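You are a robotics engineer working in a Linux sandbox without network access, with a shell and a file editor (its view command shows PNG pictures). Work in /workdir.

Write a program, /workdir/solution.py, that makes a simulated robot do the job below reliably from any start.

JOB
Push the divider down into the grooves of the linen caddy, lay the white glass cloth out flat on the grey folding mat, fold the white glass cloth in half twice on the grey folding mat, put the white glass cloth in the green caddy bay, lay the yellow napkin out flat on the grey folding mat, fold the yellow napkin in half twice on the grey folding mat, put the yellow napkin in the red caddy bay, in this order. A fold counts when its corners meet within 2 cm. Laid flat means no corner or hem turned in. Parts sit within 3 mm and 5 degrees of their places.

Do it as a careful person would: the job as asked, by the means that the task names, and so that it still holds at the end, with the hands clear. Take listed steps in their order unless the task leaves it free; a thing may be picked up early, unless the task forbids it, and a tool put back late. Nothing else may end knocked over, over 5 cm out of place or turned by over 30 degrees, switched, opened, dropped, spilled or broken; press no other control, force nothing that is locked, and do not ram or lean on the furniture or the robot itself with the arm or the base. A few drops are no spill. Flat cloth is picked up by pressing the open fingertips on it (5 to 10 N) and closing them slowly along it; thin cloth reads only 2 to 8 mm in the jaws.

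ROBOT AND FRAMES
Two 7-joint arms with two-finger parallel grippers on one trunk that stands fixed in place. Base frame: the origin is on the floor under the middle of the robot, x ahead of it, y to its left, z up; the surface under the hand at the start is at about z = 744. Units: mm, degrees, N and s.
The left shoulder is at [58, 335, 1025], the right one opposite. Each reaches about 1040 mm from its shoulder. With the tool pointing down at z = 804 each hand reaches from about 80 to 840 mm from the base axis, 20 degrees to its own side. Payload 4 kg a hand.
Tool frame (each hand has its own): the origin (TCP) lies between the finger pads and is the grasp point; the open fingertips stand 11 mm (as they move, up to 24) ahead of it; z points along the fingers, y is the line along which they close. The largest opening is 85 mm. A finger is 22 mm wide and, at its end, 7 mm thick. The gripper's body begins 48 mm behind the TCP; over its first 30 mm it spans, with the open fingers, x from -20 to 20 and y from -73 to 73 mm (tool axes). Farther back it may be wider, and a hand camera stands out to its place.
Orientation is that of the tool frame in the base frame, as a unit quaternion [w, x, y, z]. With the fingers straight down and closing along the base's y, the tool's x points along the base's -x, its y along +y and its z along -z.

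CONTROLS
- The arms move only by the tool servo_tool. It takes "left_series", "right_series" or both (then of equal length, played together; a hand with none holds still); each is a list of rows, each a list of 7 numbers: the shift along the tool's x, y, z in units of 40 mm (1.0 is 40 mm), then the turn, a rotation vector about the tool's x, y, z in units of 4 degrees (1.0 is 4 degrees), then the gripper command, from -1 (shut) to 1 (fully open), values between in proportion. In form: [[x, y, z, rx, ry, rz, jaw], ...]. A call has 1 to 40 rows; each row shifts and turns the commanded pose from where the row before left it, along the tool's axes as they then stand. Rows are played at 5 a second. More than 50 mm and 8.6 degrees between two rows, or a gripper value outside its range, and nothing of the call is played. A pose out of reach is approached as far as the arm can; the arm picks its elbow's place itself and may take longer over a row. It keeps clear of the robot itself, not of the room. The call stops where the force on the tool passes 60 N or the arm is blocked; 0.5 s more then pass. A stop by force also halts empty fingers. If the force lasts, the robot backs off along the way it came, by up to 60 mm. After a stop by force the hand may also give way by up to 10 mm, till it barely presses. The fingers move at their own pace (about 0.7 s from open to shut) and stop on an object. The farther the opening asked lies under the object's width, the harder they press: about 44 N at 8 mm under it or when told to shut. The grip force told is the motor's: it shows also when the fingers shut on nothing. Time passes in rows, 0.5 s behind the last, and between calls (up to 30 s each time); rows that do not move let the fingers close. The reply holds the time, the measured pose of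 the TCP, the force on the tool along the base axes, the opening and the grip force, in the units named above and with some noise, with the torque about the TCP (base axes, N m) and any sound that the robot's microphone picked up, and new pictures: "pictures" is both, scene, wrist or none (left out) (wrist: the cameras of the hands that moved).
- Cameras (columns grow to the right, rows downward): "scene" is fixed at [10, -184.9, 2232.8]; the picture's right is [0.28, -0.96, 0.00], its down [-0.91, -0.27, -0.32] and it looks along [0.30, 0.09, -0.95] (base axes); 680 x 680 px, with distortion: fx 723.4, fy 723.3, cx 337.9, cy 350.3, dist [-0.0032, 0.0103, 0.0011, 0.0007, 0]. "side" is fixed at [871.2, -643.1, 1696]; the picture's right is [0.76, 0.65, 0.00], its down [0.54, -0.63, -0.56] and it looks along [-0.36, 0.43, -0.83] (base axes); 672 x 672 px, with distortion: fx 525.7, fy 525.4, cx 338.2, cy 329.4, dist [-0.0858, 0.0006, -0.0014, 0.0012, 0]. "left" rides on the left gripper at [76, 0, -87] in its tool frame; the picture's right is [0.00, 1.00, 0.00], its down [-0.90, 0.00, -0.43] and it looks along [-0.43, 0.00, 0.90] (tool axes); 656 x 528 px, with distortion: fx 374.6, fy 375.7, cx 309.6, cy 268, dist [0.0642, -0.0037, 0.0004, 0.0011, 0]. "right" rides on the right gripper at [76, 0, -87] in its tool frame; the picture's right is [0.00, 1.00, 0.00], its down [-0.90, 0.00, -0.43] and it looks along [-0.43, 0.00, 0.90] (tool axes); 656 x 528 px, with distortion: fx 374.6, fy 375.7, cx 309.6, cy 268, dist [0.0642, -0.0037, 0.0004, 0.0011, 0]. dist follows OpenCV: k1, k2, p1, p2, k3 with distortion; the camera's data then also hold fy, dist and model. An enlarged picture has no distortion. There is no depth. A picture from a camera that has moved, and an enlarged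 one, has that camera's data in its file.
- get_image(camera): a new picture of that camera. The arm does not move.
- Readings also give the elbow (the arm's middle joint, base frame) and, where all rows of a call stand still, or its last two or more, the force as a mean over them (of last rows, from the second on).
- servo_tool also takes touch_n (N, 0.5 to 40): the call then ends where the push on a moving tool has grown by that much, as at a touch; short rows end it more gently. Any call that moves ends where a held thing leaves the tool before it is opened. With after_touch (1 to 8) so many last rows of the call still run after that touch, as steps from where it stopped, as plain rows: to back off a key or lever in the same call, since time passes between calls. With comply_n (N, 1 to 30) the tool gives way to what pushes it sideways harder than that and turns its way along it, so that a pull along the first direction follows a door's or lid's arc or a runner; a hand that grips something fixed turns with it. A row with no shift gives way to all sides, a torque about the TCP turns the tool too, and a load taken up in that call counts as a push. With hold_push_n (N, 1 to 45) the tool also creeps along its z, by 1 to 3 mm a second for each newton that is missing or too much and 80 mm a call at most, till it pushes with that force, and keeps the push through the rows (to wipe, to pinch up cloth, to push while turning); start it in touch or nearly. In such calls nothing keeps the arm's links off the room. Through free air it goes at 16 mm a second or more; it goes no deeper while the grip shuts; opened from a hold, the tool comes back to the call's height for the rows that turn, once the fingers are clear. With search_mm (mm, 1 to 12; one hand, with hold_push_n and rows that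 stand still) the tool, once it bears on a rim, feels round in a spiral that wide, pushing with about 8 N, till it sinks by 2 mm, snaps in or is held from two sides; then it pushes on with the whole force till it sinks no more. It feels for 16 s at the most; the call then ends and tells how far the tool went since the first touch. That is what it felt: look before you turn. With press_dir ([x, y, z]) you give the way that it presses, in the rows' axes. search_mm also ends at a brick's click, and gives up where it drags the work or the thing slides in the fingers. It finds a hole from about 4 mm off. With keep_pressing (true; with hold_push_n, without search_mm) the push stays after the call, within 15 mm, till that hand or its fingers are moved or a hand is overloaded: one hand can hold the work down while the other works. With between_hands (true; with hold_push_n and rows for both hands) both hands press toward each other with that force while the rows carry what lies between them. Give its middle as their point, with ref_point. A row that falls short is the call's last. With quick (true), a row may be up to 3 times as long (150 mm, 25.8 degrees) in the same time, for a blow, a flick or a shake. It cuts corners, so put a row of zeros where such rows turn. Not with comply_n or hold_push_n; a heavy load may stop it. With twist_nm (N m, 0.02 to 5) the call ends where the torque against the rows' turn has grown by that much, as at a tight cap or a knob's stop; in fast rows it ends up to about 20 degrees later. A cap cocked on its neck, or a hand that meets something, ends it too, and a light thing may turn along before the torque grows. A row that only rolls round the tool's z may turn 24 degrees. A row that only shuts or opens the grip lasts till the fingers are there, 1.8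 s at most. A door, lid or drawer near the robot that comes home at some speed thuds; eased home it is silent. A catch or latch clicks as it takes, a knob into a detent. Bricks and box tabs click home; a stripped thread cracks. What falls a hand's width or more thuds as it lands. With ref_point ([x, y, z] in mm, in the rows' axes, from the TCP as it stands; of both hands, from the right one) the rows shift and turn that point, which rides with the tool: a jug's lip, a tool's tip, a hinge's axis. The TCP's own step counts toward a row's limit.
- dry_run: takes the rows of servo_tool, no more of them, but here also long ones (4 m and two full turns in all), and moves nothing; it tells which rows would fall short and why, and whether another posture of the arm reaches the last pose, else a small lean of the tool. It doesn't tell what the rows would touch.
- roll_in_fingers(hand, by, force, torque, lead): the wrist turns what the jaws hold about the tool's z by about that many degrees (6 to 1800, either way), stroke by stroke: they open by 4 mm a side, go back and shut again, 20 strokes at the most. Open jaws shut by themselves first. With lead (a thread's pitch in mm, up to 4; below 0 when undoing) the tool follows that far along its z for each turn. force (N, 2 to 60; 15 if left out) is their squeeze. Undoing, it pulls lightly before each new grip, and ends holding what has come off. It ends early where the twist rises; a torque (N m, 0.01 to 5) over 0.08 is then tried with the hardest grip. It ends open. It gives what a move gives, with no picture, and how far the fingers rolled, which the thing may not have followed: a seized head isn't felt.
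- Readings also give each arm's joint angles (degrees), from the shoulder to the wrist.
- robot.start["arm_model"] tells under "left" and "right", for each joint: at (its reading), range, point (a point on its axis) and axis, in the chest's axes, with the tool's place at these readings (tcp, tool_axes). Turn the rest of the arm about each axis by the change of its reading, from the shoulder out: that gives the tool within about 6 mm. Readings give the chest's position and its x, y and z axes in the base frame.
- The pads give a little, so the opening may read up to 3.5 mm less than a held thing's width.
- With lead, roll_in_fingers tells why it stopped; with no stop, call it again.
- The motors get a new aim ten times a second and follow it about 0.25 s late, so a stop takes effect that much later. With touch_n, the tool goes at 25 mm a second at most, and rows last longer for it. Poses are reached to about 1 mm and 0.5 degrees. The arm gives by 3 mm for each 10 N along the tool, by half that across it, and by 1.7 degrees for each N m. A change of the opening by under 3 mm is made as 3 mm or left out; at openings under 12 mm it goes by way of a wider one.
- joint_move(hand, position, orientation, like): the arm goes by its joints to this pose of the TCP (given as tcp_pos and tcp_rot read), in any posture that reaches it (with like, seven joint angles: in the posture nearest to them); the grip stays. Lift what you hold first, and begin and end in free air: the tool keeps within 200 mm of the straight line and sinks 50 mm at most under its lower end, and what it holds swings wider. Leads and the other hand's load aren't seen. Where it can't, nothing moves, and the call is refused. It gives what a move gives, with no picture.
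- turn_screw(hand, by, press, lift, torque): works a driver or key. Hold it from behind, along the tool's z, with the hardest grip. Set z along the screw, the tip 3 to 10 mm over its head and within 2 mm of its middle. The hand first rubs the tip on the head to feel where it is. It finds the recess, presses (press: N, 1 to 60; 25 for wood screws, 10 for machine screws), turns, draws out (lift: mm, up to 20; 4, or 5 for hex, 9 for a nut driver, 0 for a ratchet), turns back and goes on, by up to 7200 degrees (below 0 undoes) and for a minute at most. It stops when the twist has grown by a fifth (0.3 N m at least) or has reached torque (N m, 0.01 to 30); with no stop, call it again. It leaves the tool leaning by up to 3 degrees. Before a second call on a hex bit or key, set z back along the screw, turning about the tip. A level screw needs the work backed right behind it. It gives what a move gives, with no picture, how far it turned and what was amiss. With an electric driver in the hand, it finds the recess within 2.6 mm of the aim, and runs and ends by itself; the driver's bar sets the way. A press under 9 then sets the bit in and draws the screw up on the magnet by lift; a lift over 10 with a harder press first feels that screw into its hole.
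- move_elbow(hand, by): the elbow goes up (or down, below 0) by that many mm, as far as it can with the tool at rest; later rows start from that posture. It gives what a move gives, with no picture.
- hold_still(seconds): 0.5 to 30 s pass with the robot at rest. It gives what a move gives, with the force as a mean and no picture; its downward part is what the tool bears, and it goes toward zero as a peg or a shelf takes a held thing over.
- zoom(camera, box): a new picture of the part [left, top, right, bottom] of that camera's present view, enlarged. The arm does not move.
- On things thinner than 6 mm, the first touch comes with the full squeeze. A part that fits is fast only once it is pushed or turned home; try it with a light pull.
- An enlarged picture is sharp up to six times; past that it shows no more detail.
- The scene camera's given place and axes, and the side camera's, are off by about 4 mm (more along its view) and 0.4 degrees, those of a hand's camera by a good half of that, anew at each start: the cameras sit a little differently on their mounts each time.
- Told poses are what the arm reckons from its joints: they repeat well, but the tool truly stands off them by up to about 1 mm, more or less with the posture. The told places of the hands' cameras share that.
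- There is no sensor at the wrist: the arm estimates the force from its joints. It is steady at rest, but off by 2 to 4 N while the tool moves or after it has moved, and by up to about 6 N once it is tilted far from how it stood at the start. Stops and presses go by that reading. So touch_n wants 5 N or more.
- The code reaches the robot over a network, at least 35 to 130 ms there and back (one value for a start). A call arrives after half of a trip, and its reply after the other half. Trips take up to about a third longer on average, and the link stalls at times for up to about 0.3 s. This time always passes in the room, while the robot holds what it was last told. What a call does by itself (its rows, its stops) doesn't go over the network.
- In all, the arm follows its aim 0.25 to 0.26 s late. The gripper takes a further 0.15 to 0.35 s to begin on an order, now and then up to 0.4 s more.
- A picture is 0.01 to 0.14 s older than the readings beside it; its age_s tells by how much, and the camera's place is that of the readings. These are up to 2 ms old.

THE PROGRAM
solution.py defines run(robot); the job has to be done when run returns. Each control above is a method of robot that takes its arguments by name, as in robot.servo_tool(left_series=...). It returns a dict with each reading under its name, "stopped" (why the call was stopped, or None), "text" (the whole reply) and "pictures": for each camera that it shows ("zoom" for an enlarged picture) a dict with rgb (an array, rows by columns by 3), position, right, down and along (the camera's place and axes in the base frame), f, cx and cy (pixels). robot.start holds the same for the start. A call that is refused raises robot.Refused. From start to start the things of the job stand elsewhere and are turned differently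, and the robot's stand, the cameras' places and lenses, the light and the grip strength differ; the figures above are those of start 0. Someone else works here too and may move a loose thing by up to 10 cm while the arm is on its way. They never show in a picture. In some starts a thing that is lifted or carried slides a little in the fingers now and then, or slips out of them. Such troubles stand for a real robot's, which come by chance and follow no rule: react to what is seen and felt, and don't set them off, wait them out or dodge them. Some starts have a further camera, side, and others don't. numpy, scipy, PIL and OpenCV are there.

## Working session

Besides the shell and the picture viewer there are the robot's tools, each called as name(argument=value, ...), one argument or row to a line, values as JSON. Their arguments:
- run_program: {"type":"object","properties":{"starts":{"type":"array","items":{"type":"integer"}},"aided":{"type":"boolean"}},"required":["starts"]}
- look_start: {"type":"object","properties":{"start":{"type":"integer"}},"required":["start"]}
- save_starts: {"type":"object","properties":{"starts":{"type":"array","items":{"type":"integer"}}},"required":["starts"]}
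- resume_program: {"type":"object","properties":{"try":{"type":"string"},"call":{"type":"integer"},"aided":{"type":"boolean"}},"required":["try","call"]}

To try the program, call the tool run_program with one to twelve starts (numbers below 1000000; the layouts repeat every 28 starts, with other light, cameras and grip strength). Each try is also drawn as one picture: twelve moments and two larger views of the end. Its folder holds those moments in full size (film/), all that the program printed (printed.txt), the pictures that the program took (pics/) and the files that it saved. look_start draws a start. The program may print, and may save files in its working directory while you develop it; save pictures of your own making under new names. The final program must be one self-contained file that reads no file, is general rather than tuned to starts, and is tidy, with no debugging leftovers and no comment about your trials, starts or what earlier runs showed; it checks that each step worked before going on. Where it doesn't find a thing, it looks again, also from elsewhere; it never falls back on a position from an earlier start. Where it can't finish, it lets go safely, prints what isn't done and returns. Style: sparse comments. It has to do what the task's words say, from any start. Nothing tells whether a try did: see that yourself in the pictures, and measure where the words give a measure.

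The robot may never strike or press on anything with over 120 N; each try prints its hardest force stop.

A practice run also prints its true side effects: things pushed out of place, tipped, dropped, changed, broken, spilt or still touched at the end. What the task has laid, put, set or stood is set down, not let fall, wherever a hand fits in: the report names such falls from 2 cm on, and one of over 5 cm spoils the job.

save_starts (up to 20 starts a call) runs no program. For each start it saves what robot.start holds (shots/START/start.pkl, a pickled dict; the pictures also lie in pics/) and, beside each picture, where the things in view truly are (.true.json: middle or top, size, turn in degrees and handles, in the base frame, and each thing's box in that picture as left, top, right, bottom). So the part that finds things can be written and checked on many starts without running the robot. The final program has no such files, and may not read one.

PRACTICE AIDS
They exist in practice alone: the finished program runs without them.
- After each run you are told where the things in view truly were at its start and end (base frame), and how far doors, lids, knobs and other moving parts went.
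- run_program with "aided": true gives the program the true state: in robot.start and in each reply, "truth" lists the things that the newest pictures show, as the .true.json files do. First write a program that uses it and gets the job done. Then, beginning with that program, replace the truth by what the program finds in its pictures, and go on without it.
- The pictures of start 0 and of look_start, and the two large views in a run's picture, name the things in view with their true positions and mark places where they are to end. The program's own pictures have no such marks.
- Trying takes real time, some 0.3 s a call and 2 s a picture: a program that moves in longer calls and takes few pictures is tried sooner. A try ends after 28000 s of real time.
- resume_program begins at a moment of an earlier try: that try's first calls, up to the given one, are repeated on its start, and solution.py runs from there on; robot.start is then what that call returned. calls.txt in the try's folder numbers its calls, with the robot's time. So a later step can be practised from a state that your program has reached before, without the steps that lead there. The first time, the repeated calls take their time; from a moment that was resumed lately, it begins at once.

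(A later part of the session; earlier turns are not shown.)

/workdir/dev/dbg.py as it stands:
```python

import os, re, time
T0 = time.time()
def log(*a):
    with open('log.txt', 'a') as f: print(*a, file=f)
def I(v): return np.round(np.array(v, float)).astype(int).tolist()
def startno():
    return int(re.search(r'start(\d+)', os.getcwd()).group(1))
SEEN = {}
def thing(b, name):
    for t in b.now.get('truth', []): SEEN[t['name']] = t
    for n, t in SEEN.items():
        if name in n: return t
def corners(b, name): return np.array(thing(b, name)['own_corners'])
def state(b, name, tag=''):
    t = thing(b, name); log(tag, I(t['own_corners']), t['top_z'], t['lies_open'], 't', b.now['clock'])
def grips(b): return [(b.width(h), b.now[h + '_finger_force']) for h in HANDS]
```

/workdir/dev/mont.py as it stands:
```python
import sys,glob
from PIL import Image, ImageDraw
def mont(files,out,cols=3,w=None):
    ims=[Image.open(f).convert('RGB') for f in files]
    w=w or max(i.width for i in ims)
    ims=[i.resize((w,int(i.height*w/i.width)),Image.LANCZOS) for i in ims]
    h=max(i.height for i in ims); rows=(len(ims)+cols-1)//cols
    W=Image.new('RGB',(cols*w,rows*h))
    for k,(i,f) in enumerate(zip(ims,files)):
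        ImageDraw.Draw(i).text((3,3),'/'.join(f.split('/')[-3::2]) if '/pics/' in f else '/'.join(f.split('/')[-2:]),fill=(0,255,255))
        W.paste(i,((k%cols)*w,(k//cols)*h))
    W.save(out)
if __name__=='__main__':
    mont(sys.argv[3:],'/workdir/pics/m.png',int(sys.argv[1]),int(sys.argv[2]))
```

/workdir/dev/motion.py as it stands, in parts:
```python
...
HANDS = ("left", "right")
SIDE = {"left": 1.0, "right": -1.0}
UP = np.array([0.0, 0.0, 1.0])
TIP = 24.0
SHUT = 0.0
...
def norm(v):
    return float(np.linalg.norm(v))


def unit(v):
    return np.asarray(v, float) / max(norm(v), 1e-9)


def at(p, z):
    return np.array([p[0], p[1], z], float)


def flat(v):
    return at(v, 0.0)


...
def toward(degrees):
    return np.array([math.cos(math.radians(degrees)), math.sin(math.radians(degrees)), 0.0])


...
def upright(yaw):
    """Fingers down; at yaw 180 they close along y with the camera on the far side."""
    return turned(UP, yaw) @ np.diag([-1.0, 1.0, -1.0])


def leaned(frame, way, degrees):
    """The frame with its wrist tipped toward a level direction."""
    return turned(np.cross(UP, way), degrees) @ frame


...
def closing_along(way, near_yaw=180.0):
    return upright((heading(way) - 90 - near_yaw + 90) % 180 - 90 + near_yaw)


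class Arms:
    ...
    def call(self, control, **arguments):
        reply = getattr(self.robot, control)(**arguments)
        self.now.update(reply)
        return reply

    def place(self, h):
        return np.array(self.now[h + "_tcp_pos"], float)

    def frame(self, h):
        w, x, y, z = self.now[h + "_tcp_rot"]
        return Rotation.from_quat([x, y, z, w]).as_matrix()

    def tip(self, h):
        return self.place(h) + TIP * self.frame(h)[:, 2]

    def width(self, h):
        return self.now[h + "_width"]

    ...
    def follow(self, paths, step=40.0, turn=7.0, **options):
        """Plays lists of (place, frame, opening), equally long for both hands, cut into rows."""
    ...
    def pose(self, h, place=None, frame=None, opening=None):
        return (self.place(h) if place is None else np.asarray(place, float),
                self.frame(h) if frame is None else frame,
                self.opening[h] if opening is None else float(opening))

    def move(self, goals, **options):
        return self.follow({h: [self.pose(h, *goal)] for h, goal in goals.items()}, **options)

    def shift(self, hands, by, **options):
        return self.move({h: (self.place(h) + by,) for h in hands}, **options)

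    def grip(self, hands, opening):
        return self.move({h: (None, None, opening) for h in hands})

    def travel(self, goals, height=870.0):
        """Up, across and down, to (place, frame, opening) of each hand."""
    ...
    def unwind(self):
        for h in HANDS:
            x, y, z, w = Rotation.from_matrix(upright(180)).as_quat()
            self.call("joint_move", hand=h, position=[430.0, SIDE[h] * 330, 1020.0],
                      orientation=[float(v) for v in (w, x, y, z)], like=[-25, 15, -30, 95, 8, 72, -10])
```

```bash
cd /workdir; for d in runs/007_*; do echo == $d; cut -c1-150 $d/log.txt | tr -d ',' ; done
```

```text
== runs/007_start0
mat [535 -45 744] variant 0
start [[336 484 741] [319 124 738] [597 101 745] [615 462 741]] 746.0 1.0 t 0.0
 slid right [18 66 0] [[336 484 741] [321 188 741] [586 102 745] [615 462 741]] 763.0 0.96 t 25.8
  pinch {'left': [0 1 2] 'right': [0 0 3]} [(2.4 21.9) (0.0 1.6)] 37.7
  lift [(2.4 21.5) (0.0 0.1)] [[-15 2 0] [-19 5 -38]] 238 None
 slid right [10 0 0] [[336 474 741] [328 221 741] [575 105 746] [613 463 741]] 770.0 0.9 t 49.4
  pinch {'left': [0 0 3] 'right': [1 0 2]} [(2.4 44.1) (1.2 14.2)] 62.4
  lift [(2.4 44.4) (0.9 14.5)] [[-14 1 -2] [-11 0 2]] 198 None
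  pinch {'left': [0 0 3] 'right': [1 0 3]} [(6.0 28.2) (2.4 6.7)] 78.5
  lift [(4.5 44.1) (2.4 6.6)] [[-14 3 1] [-16 1 3]] 164 None
 hang [[682 38 1037] [684 -124 1038] [755 -198 807] [659 61 847]] 1068.0 0.2 t 85.5
    [(3.9 44.2) (2.4 5.9)] None [694 36 1044] [698 -125 1044]
 laid [[397 39 753] [394 -127 753] [650 -210 745] [608 42 745]] 783.0 0.69 t 90.2
 free [[387 44 745] [387 -129 745] [650 -210 746] [608 42 745]] 782.0 0.72 t 92.6
fold {'kind': 'B' 'w': 40 'e': -3 'roll': 4}
  pinch {'left': [1 1 3] 'right': [1 0 3]} [(1.5 12.4) (3.6 43.9)] 107.6
 over [[571 -7 761] [623 -176 748] [634 -210 745] [609 41 745]] 788.0 0.36 t 111.0
    [(1.5 12.7) (2.4 43.9)] None [[-1 -2 -2] [0 3 -2]]
 open [[584 1 756] [654 -191 746] [631 -213 745] [609 41 745]] 789.0 0.36 t 112.7
 free [[592 7 773] [651 -193 750] [631 -213 745] [609 41 745]] 790.0 0.36 t 114.4
gaps [-17 -34 28] [20 20 5] 374.5956449508667
== runs/007_start1
mat [535 -195 744] variant 1
start [[320 367 740] [331 6 741] [611 7 748] [599 368 741]] 748.0 1.0 t 0.0
 slid left [16 0 0] [[324 366 741] [331 9 741] [611 6 747] [599 368 741]] 747.0 1.0 t 23.6
  pinch {'left': [0 0 3] 'right': [-1 1 3]} [(3.6 7.5) (2.9 8.1)] 38.4
  lift [(0.8 0.0) (2.9 7.4)] [[-29 1 -38] [-6 0 0]] 320 stopped in row 3 (left hand): the held thing left the tool; the commanded pose is now 
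 slid left [25 0 0] [[324 364 740] [328 22 741] [599 10 748] [591 370 741]] 752.0 0.99 t 50.8
  pinch {'left': [0 0 3] 'right': [-1 1 3]} [(3.2 4.9) (2.9 9.8)] 64.9
  lift [(3.2 4.9) (2.9 9.7)] [[-18 0 -1] [-11 -1 -1]] 306 None
 hang [[685 -42 1035] [689 -344 1038] [661 -369 838] [691 -25 833]] 1068.0 0.19 t 72.5
    [(3.2 4.5) (2.9 8.5)] None [699 -42 1044] [697 -343 1045]
 laid [[389 -43 750] [399 -345 748] [590 -355 745] [633 -27 745]] 780.0 0.86 t 78.4
 free [[388 -31 745] [394 -356 745] [590 -355 745] [633 -27 745]] 780.0 0.88 t 80.9
fold {'kind': 'B' 'w': 40 'e': -3 'roll': 4 'swing': 45}
  pinch {'left': [0 0 4] 'right': [0 1 3]} [(2.5 6.8) (3.6 25.1)] 97.2
 over [[404 -22 745] [426 -363 745] [450 -325 830] [450 -52 843]] 850.0 0.28 t 100.1
    [(2.5 7.1) (3.6 25.3)] None [[45 2 63] [52 2 59]]
 open [[404 -21 745] [426 -363 745] [466 -350 783] [463 -38 762]] 788.0 0.34 t 101.6
 free [[404 -21 745] [426 -363 745] [466 -350 783] [463 -38 762]] 788.0 0.34 t 105.4
gaps [-59 17 -17] [-40 -13 -38] 332.7822861671448
== runs/007_start10
mat [485 -95 744] variant 10
start [[274 474 741] [281 114 741] [561 111 750] [553 472 741]] 750.0 1.0 t 0.0
 slid left [11 0 0] [[277 475 741] [281 115 741] [561 111 750] [553 472 741]] 750.0 1.0 t 23.9
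  pinch {'left': [1 0 3] 'right': [0 0 4]} [(2.3 26.8) (2.3 23.8)] 33.2
  lift [(2.3 26.5) (2.3 24.1)] [[-14 0 0] [-10 0 0]] 297 None
 hang [[632 52 1036] [640 -241 1039] [676 -285 843] [666 73 837]] 1068.0 0.19 t 40.4
    [(2.3 26.9) (2.3 24.0)] None [644 52 1044] [648 -241 1045]
 laid [[345 55 750] [348 -246 751] [584 -281 745] [602 73 745]] 770.0 0.91 t 45.6
 free [[344 71 747] [347 -258 745] [585 -281 745] [602 73 745]] 770.0 0.93 t 47.9
fold {'kind': 'A' 'w': 45 'e': -3 'roll': 4}
  pinch {'left': [1 0 2] 'right': [0 0 2]} [(2.3 23.9) (3.6 6.5)] 64.0
 over [[565 80 755] [547 -278 766] [587 -283 747] [606 72 748]] 771.0 0.45 t 67.4
    [(2.3 24.3) (3.6 7.1)] None [[0 -4 -2] [1 6 0]]
 open [[568 82 749] [575 -258 766] [587 -281 746] [625 70 745]] 768.0 0.46 t 69.0
 free [[567 82 749] [575 -258 766] [587 -281 746] [625 70 745]] 768.0 0.46 t 70.5
gaps [-58 12 4] [-12 23 20] 212.81036734580994
== runs/007_start11
mat [485 -95 744] variant 11
start [[297 499 741] [320 139 741] [600 148 741] [576 509 741]] 743.0 1.0 t 0.0
  pinch {'left': [0 0 3] 'right': [1 0 3]} [(2.4 26.7) (1.9 26.7)] 28.0
  lift [(2.4 27.2) (1.9 26.2)] [[-16 -1 -1] [-13 -1 -3]] 321 None
 hang [[634 58 1034] [636 -247 1039] [726 -234 808] [656 94 831]] 1065.0 0.17 t 36.1
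    [(2.4 26.8) (1.9 26.6)] None [645 57 1044] [644 -247 1049]
 laid [[343 56 750] [346 -246 747] [614 -282 747] [616 80 745]] 760.0 0.98 t 41.9
 free [[338 65 745] [346 -260 745] [613 -282 746] [616 79 745]] 758.0 1.0 t 44.3
fold {'kind': 'A' 'w': 45 'e': 3 'roll': 0}
  pinch {'left': [1 0 2] 'right': [0 0 4]} [(2.7 11.2) (8.1 2.7)] 61.3
 over [[574 83 757] [565 -274 747] [622 -285 746] [608 76 745]] 775.0 0.43 t 64.8
    [(2.7 10.3) (2.7 21.9)] None [[0 -8 -3] [0 9 1]]
 open [[575 84 751] [570 -265 748] [622 -285 746] [608 76 745]] 782.0 0.45 t 66.4
 free [[589 85 755] [574 -263 748] [622 -285 746] [608 76 745]] 782.0 0.45 t 68.1
gaps [-19 9 10] [-48 22 2] 206.9614851474762
== runs/007_start2
mat [485 -145 744] variant 2
start [[290 407 741] [298 47 744] [579 44 748] [570 405 741]] 748.0 1.0 t 0.0
 slid right [0 43 0] [[290 407 741] [294 87 741] [567 44 747] [570 405 741]] 758.0 0.97 t 24.3
  pinch {'left': [0 0 4] 'right': [0 0 3]} [(0.0 34.7) (2.3 27.5)] 32.7
  lift [(0.0 34.5) (2.3 27.6)] [[-20 28 -40] [-12 -1 0]] 259 None
  pinch {'left': [0 0 3] 'right': [0 1 5]} [(2.3 43.8) (10.8 43.9)] 44.6
  lift [(2.3 43.3) (2.3 35.5)] [[-16 0 0] [-11 -1 4]] 242 None
 hang [[632 -25 1035] [633 -266 1044] [666 -330 844] [653 14 839]] 1072.0 0.21 t 52.0
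    [(2.3 43.3) (2.3 35.7)] None [645 -25 1044] [645 -266 1046]
 laid [[343 -22 751] [349 -265 754] [555 -311 745] [617 17 745]] 789.0 0.78 t 57.0
 free [[344 -2 745] [349 -279 745] [555 -311 745] [617 17 745]] 788.0 0.81 t 59.5
fold {'kind': 'A' 'w': 45 'e': -3 'roll': 4}
  pinch {'left': [0 0 3] 'right': [0 1 3]} [(2.3 43.9) (2.3 40.4)] 71.8
 over [[572 12 759] [502 -317 758] [553 -310 745] [617 17 745]] 774.0 0.46 t 75.4
    [(2.3 43.9) (2.3 40.9)] None [[-7 -17 1] [4 12 2]]
 open [[625 -36 756] [564 -337 776] [558 -312 746] [617 14 745]] 785.0 0.48 t 77.0
 free [[625 -36 757] [570 -336 764] [558 -312 746] [617 14 745]] 774.0 0.47 t 78.7
gaps [8 -50 12] [12 -24 18] 251.45953249931335
== runs/007_start7
mat [535 -45 744] variant 7
start [[370 585 741] [312 229 734] [585 174 743] [644 530 741]] 743.0 1.0 t 0.0
 slid right [29 0 0] [[369 583 741] [320 226 741] [585 174 743] [644 531 741]] 752.0 1.0 t 27.4
  pinch {'left': [-1 0 3] 'right': [0 0 3]} [(0.0 2.5) (3.1 6.5)] 41.0
  lift [(0.0 0.0) (2.7 5.6)] [[-26 4 -31] [-13 1 0]] 326 stopped in row 3 (left hand): the held thing left the tool; the commanded pose is now
 slid right [18 0 0] [[359 565 741] [322 222 741] [585 171 741] [635 528 741]] 751.0 1.0 t 52.8
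  pinch {'left': [0 0 3] 'right': [0 0 2]} [(2.7 10.7) (3.9 6.1)] 67.1
  lift [(2.7 10.2) (3.5 4.4)] [[-16 2 0] [-13 0 1]] 308 None
 hang [[685 108 1036] [683 -196 1041] [726 -235 839] [699 119 833]] 1070.0 0.19 t 74.4
    [(2.7 9.9) (3.1 4.2)] None [698 107 1045] [695 -196 1048]
 laid [[392 107 751] [398 -196 750] [657 -229 745] [638 124 745]] 764.0 0.91 t 79.4
 free [[390 118 745] [396 -210 745] [659 -229 746] [638 124 745]] 763.0 0.94 t 81.8
fold {'kind': 'A' 'w': 45 'e': 3 'roll': 0}
  pinch {'left': [0 1 2] 'right': [1 -1 3]} [(2.3 24.6) (3.1 6.5)] 97.9
 over [[584 125 756] [593 -226 749] [658 -230 745] [639 124 747]] 768.0 0.46 t 101.5
    [(2.3 24.7) (2.7 6.2)] None [[0 -3 -5] [-1 5 -3]]
 open [[592 121 754] [595 -231 748] [655 -229 745] [657 120 745]] 770.0 0.44 t 103.1
 free [[612 123 752] [607 -231 749] [663 -228 745] [680 120 745]] 770.0 0.46 t 104.7
gaps [-68 3 7] [-56 -3 4] 331.4605767726898
== runs/007_start8
mat [435 -195 744] variant 8
start [[197 332 706] [292 -10 745] [561 69 742] [448 412 741]] 747.0 1.0 t 0.0
 slid left [66 0 0] [[197 332 706] [292 -10 745] [561 69 742] [448 412 741]] 747.0 1.0 t 23.2
 slid right [0 50 0] [[199 332 704] [274 29 741] [549 66 742] [448 413 741]] 755.0 0.98 t 30.8
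  pinch {'left': [28 -14 90] 'right': [14 26 47]} [(0.0 15.6) (0.0 16.0)] 38.0
  lift [(0.0 15.8) (0.0 15.3)] [[-58 41 -164] [-28 -58 -74]] 216 None
 slid left [66 0 0] [[199 332 704] [274 29 741] [549 66 742] [448 413 741]] 755.0 0.98 t 48.3
 slid right [0 11 0] [[199 332 704] [273 30 741] [548 66 742] [448 413 741]] 756.0 0.98 t 53.1
  pinch {'left': [40 -10 76] 'right': [3 13 44]} [(0.0 17.0) (0.0 16.1)] 60.9
  lift [(0.0 16.8) (0.0 16.1)] [[-68 37 -149] [-16 -45 -66]] 227 None
 slid left [66 0 0] [[199 332 704] [273 31 741] [549 66 742] [448 413 741]] 756.0 0.98 t 71.8
 slid right [0 9 0] [[199 332 704] [272 32 741] [548 66 742] [448 413 741]] 756.0 0.98 t 76.8
  pinch {'left': [40 -10 74] 'right': [2 10 42]} [(0.0 16.0) (0.0 16.9)] 84.5
  lift [(0.0 17.1) (0.0 17.3)] [[-70 37 -149] [-15 -44 -64]] 228 None
== runs/007_start9
mat [485 5 744] variant 9
start [[255 530 720] [281 171 741] [560 188 747] [526 548 741]] 747.0 1.0 t 0.0
 slid left [47 0 0] [[286 538 741] [280 182 741] [560 187 747] [526 547 741]] 761.0 0.97 t 24.9
  pinch {'left': [0 -1 3] 'right': [0 0 4]} [(0.0 17.9) (3.9 21.8)] 36.0
  lift [(0.0 17.5) (2.8 21.6)] [[-47 -10 -55] [-10 0 0]] 321 stopped in row 3 (left hand): the held thing left the tool; the commanded pose is
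 slid left [44 0 0] [[270 518 738] [280 191 741] [550 182 747] [521 541 741]] 759.0 0.95 t 49.4
  pinch {'left': [0 0 3] 'right': [0 0 3]} [(3.6 8.2) (7.3 3.1)] 65.2
  lift [(2.8 5.9) (2.5 21.6)] [[-13 0 -3] [-16 -1 10]] 289 None
 hang [[639 148 1033] [624 -141 1045] [647 -180 850] [663 174 853]] 1075.0 0.2 t 72.9
    [(2.8 5.9) (2.5 22.0)] None [647 147 1043] [643 -141 1047]
 laid [[348 150 748] [345 -139 761] [554 -162 745] [607 178 745]] 783.0 0.86 t 77.9
 free [[337 159 745] [344 -157 745] [554 -162 745] [607 178 745]] 784.0 0.89 t 80.4
fold {'kind': 'B' 'w': 40 'e': -3 'roll': 4 'swing': 45}
  pinch {'left': [0 0 3] 'right': [0 0 3]} [(2.5 21.4) (2.0 22.0)] 92.5
 over [[336 167 745] [344 -157 745] [393 -130 830] [404 136 824]] 840.0 0.43 t 96.2
    [(2.5 22.3) (1.7 22.3)] None [[49 4 70] [46 -2 59]]
 open [[335 167 745] [344 -157 745] [376 -152 757] [426 156 750]] 784.0 0.43 t 102.3
 free [[335 167 745] [344 -157 745] [376 -152 757] [426 156 750]] 784.0 0.43 t 105.0
gaps [-91 11 -5] [-32 -5 -12] 330.49291920661926
```

```bash
cd /workdir; python3 dev/mont.py 4 480 $(for s in 11 10 7 1; do ls runs/007_start$s/pics/*right.png | tail -n +2; done | tr '\n' ' '); ls runs/007_start11/film
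```

```text
00_0s.png
01_9s.png
02_17s.png
03_23s.png
04_29s.png
05_36s.png
06_47s.png
07_53s.png
08_61s.png
09_66s.png
10_72s.png
11_72s.png
```

View /workdir/pics/m.png

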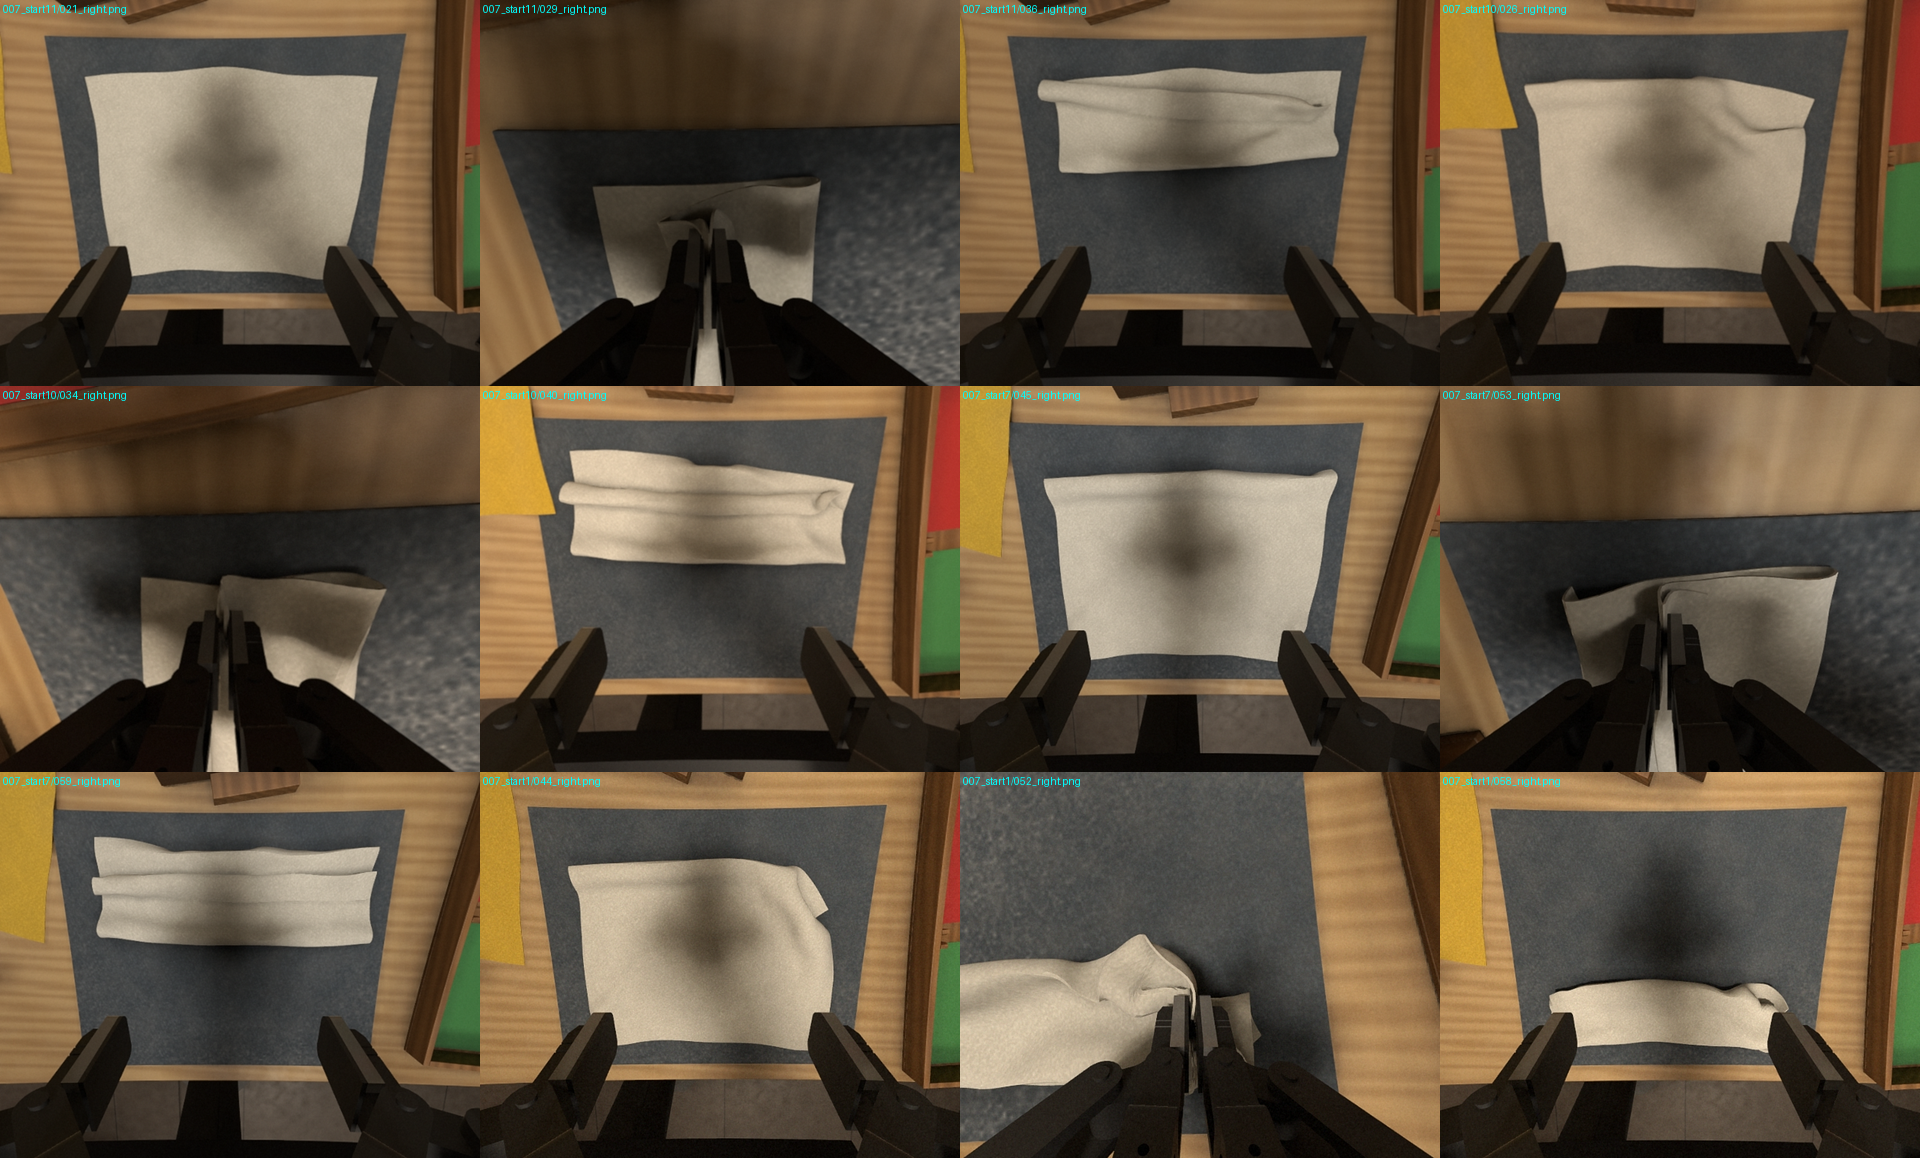

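```bash
cd /workdir; ls runs/007_start{7,10,1,2}/film | tr '\n' ' '; python3 dev/mont.py 2 700 runs/007_start11/film/05_36s.png runs/007_start10/film/06*.png 
```

```text
runs/007_start1/film: 00_0s.png 01_8s.png 02_22s.png 03_28s.png 04_38s.png 05_54s.png 06_65s.png 07_78s.png 08_84s.png 09_90s.png 10_104s.png 11_109s.png  runs/007_start10/film: 00_0s.png 01_9s.png 02_17s.png 03_22s.png 04_28s.png 05_33s.png 06_40s.png 07_46s.png 08_54s.png 09_64s.png 10_70s.png 11_74s.png  runs/007_start2/film: 00_0s.png 01_8s.png 02_22s.png 03_28s.png 04_34s.png 05_39s.png 06_52s.png 07_57s.png 08_62s.png 09_69s.png 10_83s.png 11_83s.png  runs/007_start7/film: 00_0s.png 01_8s.png 02_22s.png 03_27s.png 04_41s.png 05_49s.png 06_62s.png 07_67s.png 08_81s.png 09_88s.png 10_104s.png 11_109s.png 
```

View /workdir/pics/m.png

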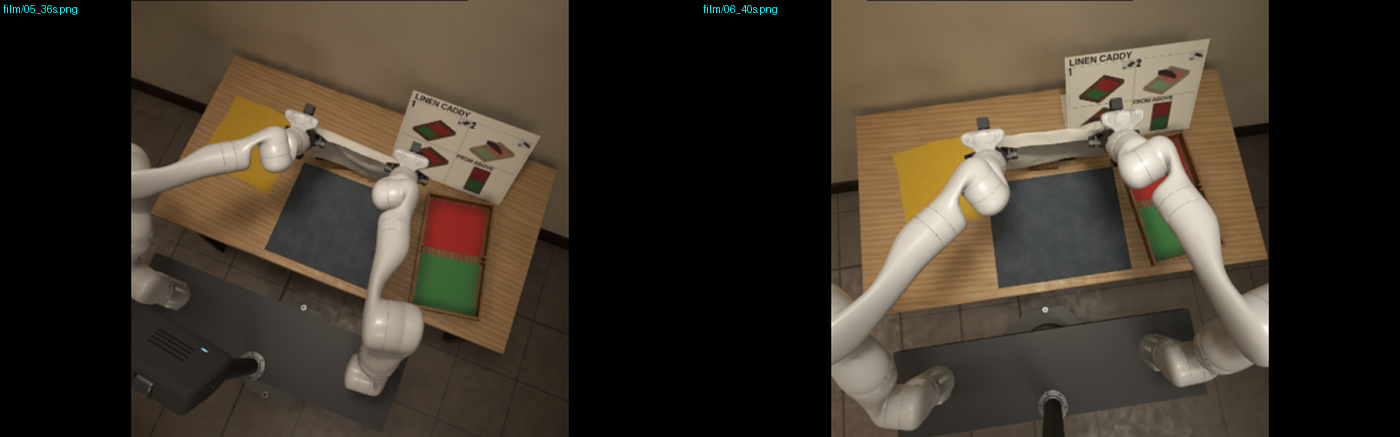

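```bash
cd /workdir
cat > dev/e6.py <<'EOF'

X = np.array([1., 0, 0]); Y = np.array([0, 1., 0])
def pinch(b, spec, z, w=40, e=-3, roll=2.5, F=8, mode='inner', yaws=None):
    goals = {}
    for h, (p, d) in spec.items():
        f = leaned(closing_along(d, (yaws or {}).get(h, 180)), -d, roll)
        goals[h] = (at(p + d * (e + w / 2), z) - TIP * f[:, 2], f, w)
    b.travel({h: (g[0] + UP * 20, g[1], w) for h, g in goals.items()}, 820)
    b.move({h: (g[0] + UP * 2, g[1]) for h, g in goals.items()})
    err = [I(b.place(h) - goals[h][0]) for h in spec]
    b.follow({h: [b.pose(h)] * 4 for h in spec}, hold_push_n=F)
    k = {'inner': .5, 'mid': 0, 'outer': -.5}[mode]
    ws = np.linspace(w, 13, 5)[1:]
    b.follow({h: [(b.place(h) + spec[h][1] * k * (w - x), b.frame(h), x) for x in ws] for h in spec}, hold_push_n=F)
    w1 = [b.width(h) for h in spec]
    b.grip(spec, SHUT)
    log('  pinch', err if np.abs(err).max() > 4 else '', w1, grips(b))

def lay(b, name, mat, L, W):
    for attempt in range(3):
        C = corners(b, name)
        spec = {}
        for h, c, o, f in (('left', C[0], C[1], C[3]), ('right', C[1], C[0], C[2])):
            u, v = unit(flat(o - c)), unit(flat(f - c))
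            spec[h] = (c + v * 14, u)
        pinch(b, spec, 743, w=44, e=5, roll=0)
        r = b.shift(HANDS, np.array([8, 0, 40.]), step=15)
        C = corners(b, name)
        log('  lift', grips(b), [I(C[i] - b.tip(h)) for i, h in enumerate(HANDS)], r['stopped'])
        if min(b.width(h) for h in HANDS) > 1 and not r['stopped']: break
        b.shift(HANDS, np.array([-8, 0, -33.])); b.grip(HANDS, 40); b.shift(HANDS, UP * 40)
    else:
        return False
    sep = W - 2 * 49 + 14
    m0 = (b.tip('left') + b.tip('right')) / 2; u0 = unit(flat(b.tip('left') - b.tip('right'))); v0 = np.cross(u0, UP)
    def both(m, u, lean, opening=SHUT):
        f = leaned(closing_along(u), -np.cross(u, UP), lean)
        return {h: (m + SIDE[h] * u * sep / 2 - TIP * f[:, 2], f, opening) for h in HANDS}
    def run(seq, **kw): return b.follow({h: [s[h] for s in seq] for h in HANDS}, **kw)
    top = 745 + L + 5
    xn = mat[0] - L / 2 + 5; xf = mat[0] + 160
    r = run([both(at(m0 + v0 * 100, 745 + 190), u0, 10), both(at(m0 + v0 * 150, top), u0, 20), both(np.array([xf, mat[1], top]), Y, 20)], step=30)
    state(b, name, ' hang'); log('   ', grips(b), r['stopped'], I(b.tip('left')), I(b.tip('right')))
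    r = run([both(np.array([xf, mat[1], 745 + L - 35]), Y, 20), both(np.array([xf - 70, mat[1], 745 + L - 75]), Y, 15), both(np.array([xn + 30, mat[1], 745 + 25]), Y, 5), both(np.array([xn, mat[1], 745 + 6]), Y, 0)], step=20)
    b.move({h: (b.place(h) + SIDE[h] * Y * 25 + UP * 2, None, 50) for h in HANDS}, step=8)
    b.move({h: (b.place(h) + SIDE[h] * Y * 25 + UP * 25,) for h in HANDS})
    state(b, name, ' laid')
    return True

def look(b, mat, tag):
    b.travel({'left': (np.array([mat[0] - 50, mat[1] + 330, 950]), upright(180)), 'right': (np.array([mat[0] + 10, mat[1], 1020]), leaned(upright(180), toward(180), 12), 85)})
    b.call('get_image', camera='right')

def fold(b, name, starts, ends, v, P, height, sweep, swing=0, yaws=None):
    w, e, roll = P
    hands = list(starts)
    pinch(b, {h: (starts[h], v) for h in hands}, 746 if len(hands) == 2 else 749, w=w, e=e, roll=roll, yaws=yaws)
    paths = {}
    for h in hands:
        a = b.tip(h); f = b.frame(h)
        z = at(ends[h] - v * (w + e + 0.35 * height), 746 + height)
        D = norm(flat(z - a)); path = []
        for s in np.linspace(0, 1, 17)[1:]:
            g = leaned(f, v, swing * s)
            q = a + (z - a) * (1 - math.cos(math.pi * s)) / 2 + UP * (0.42 * D - height / 2) * math.sin(math.pi * s) ** 1.3
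            path.append((q - TIP * g[:, 2], g, SHUT))
        paths[h] = path
    r = b.follow(paths, pictures='wrist')
    state(b, name, ' over'); log('   ', grips(b), r['stopped'], [I(b.place(h) - paths[h][-1][0]) for h in hands])
    b.move({h: (b.place(h) + v * 20, None, 40) for h in hands}, step=7, pictures='wrist')
    state(b, name, ' open')
    if sweep: b.shift(hands, v * sweep, step=12)
    b.shift(hands, v * 20 + UP * 30)
    state(b, name, ' free')

def run(robot):
    b = Arms(robot); k = startno() // 28 % 12
    mat = np.array(thing(b, 'mat')['top'])
    b.unwind()
    if not lay(b, 'white', mat, 280, 360): return
    C = corners(b, 'white')
    P = [(40, -3, 2.5), (36, 4, 0), (44, 5, 0)][k % 3]
    R = [(7, 45), (16, 45), (30, 0), (45, 0)][k // 3]
    log('fold', P, R)
    u = unit(flat(C[2] - C[3])); u2 = unit(flat(C[1] - C[0])); v = unit(flat(C[0] + C[1] - C[2] - C[3]))
    fold(b, 'white', dict(left=C[3] + u * 16, right=C[2] - u * 16), dict(left=C[0] + u2 * 16, right=C[1] - u2 * 16), v, P, *R, yaws=dict(left=265, right=95))
    look(b, mat, 'fold')
    C = corners(b, 'white'); log('gaps', I(C[3] - C[0]), I(C[2] - C[1]))
    v = unit(flat(C[1] + C[2] - C[0] - C[3])); n = np.cross(UP, v)
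    a = min(C[0], C[3], key=lambda c: c @ v); a = a + n * (((C[0] + C[3]) / 2 - a) @ n + 66)
    z = (C[1] + C[2]) / 2 + n * 66
    fold(b, 'white', dict(right=a), dict(right=z), v, (P[0] + 4, P[1], P[2] * 1.6), max(R[0], 12) + 4, R[1], swing=[0, 30, 0, 40][k // 3])
    look(b, mat, 'fold')
    C = corners(b, 'white'); log('gaps', I(C - C[1]), time.time() - T0)
EOF
cat dev/motion.py dev/dbg.py dev/e6.py > solution.py
```

```text
(no output)
```

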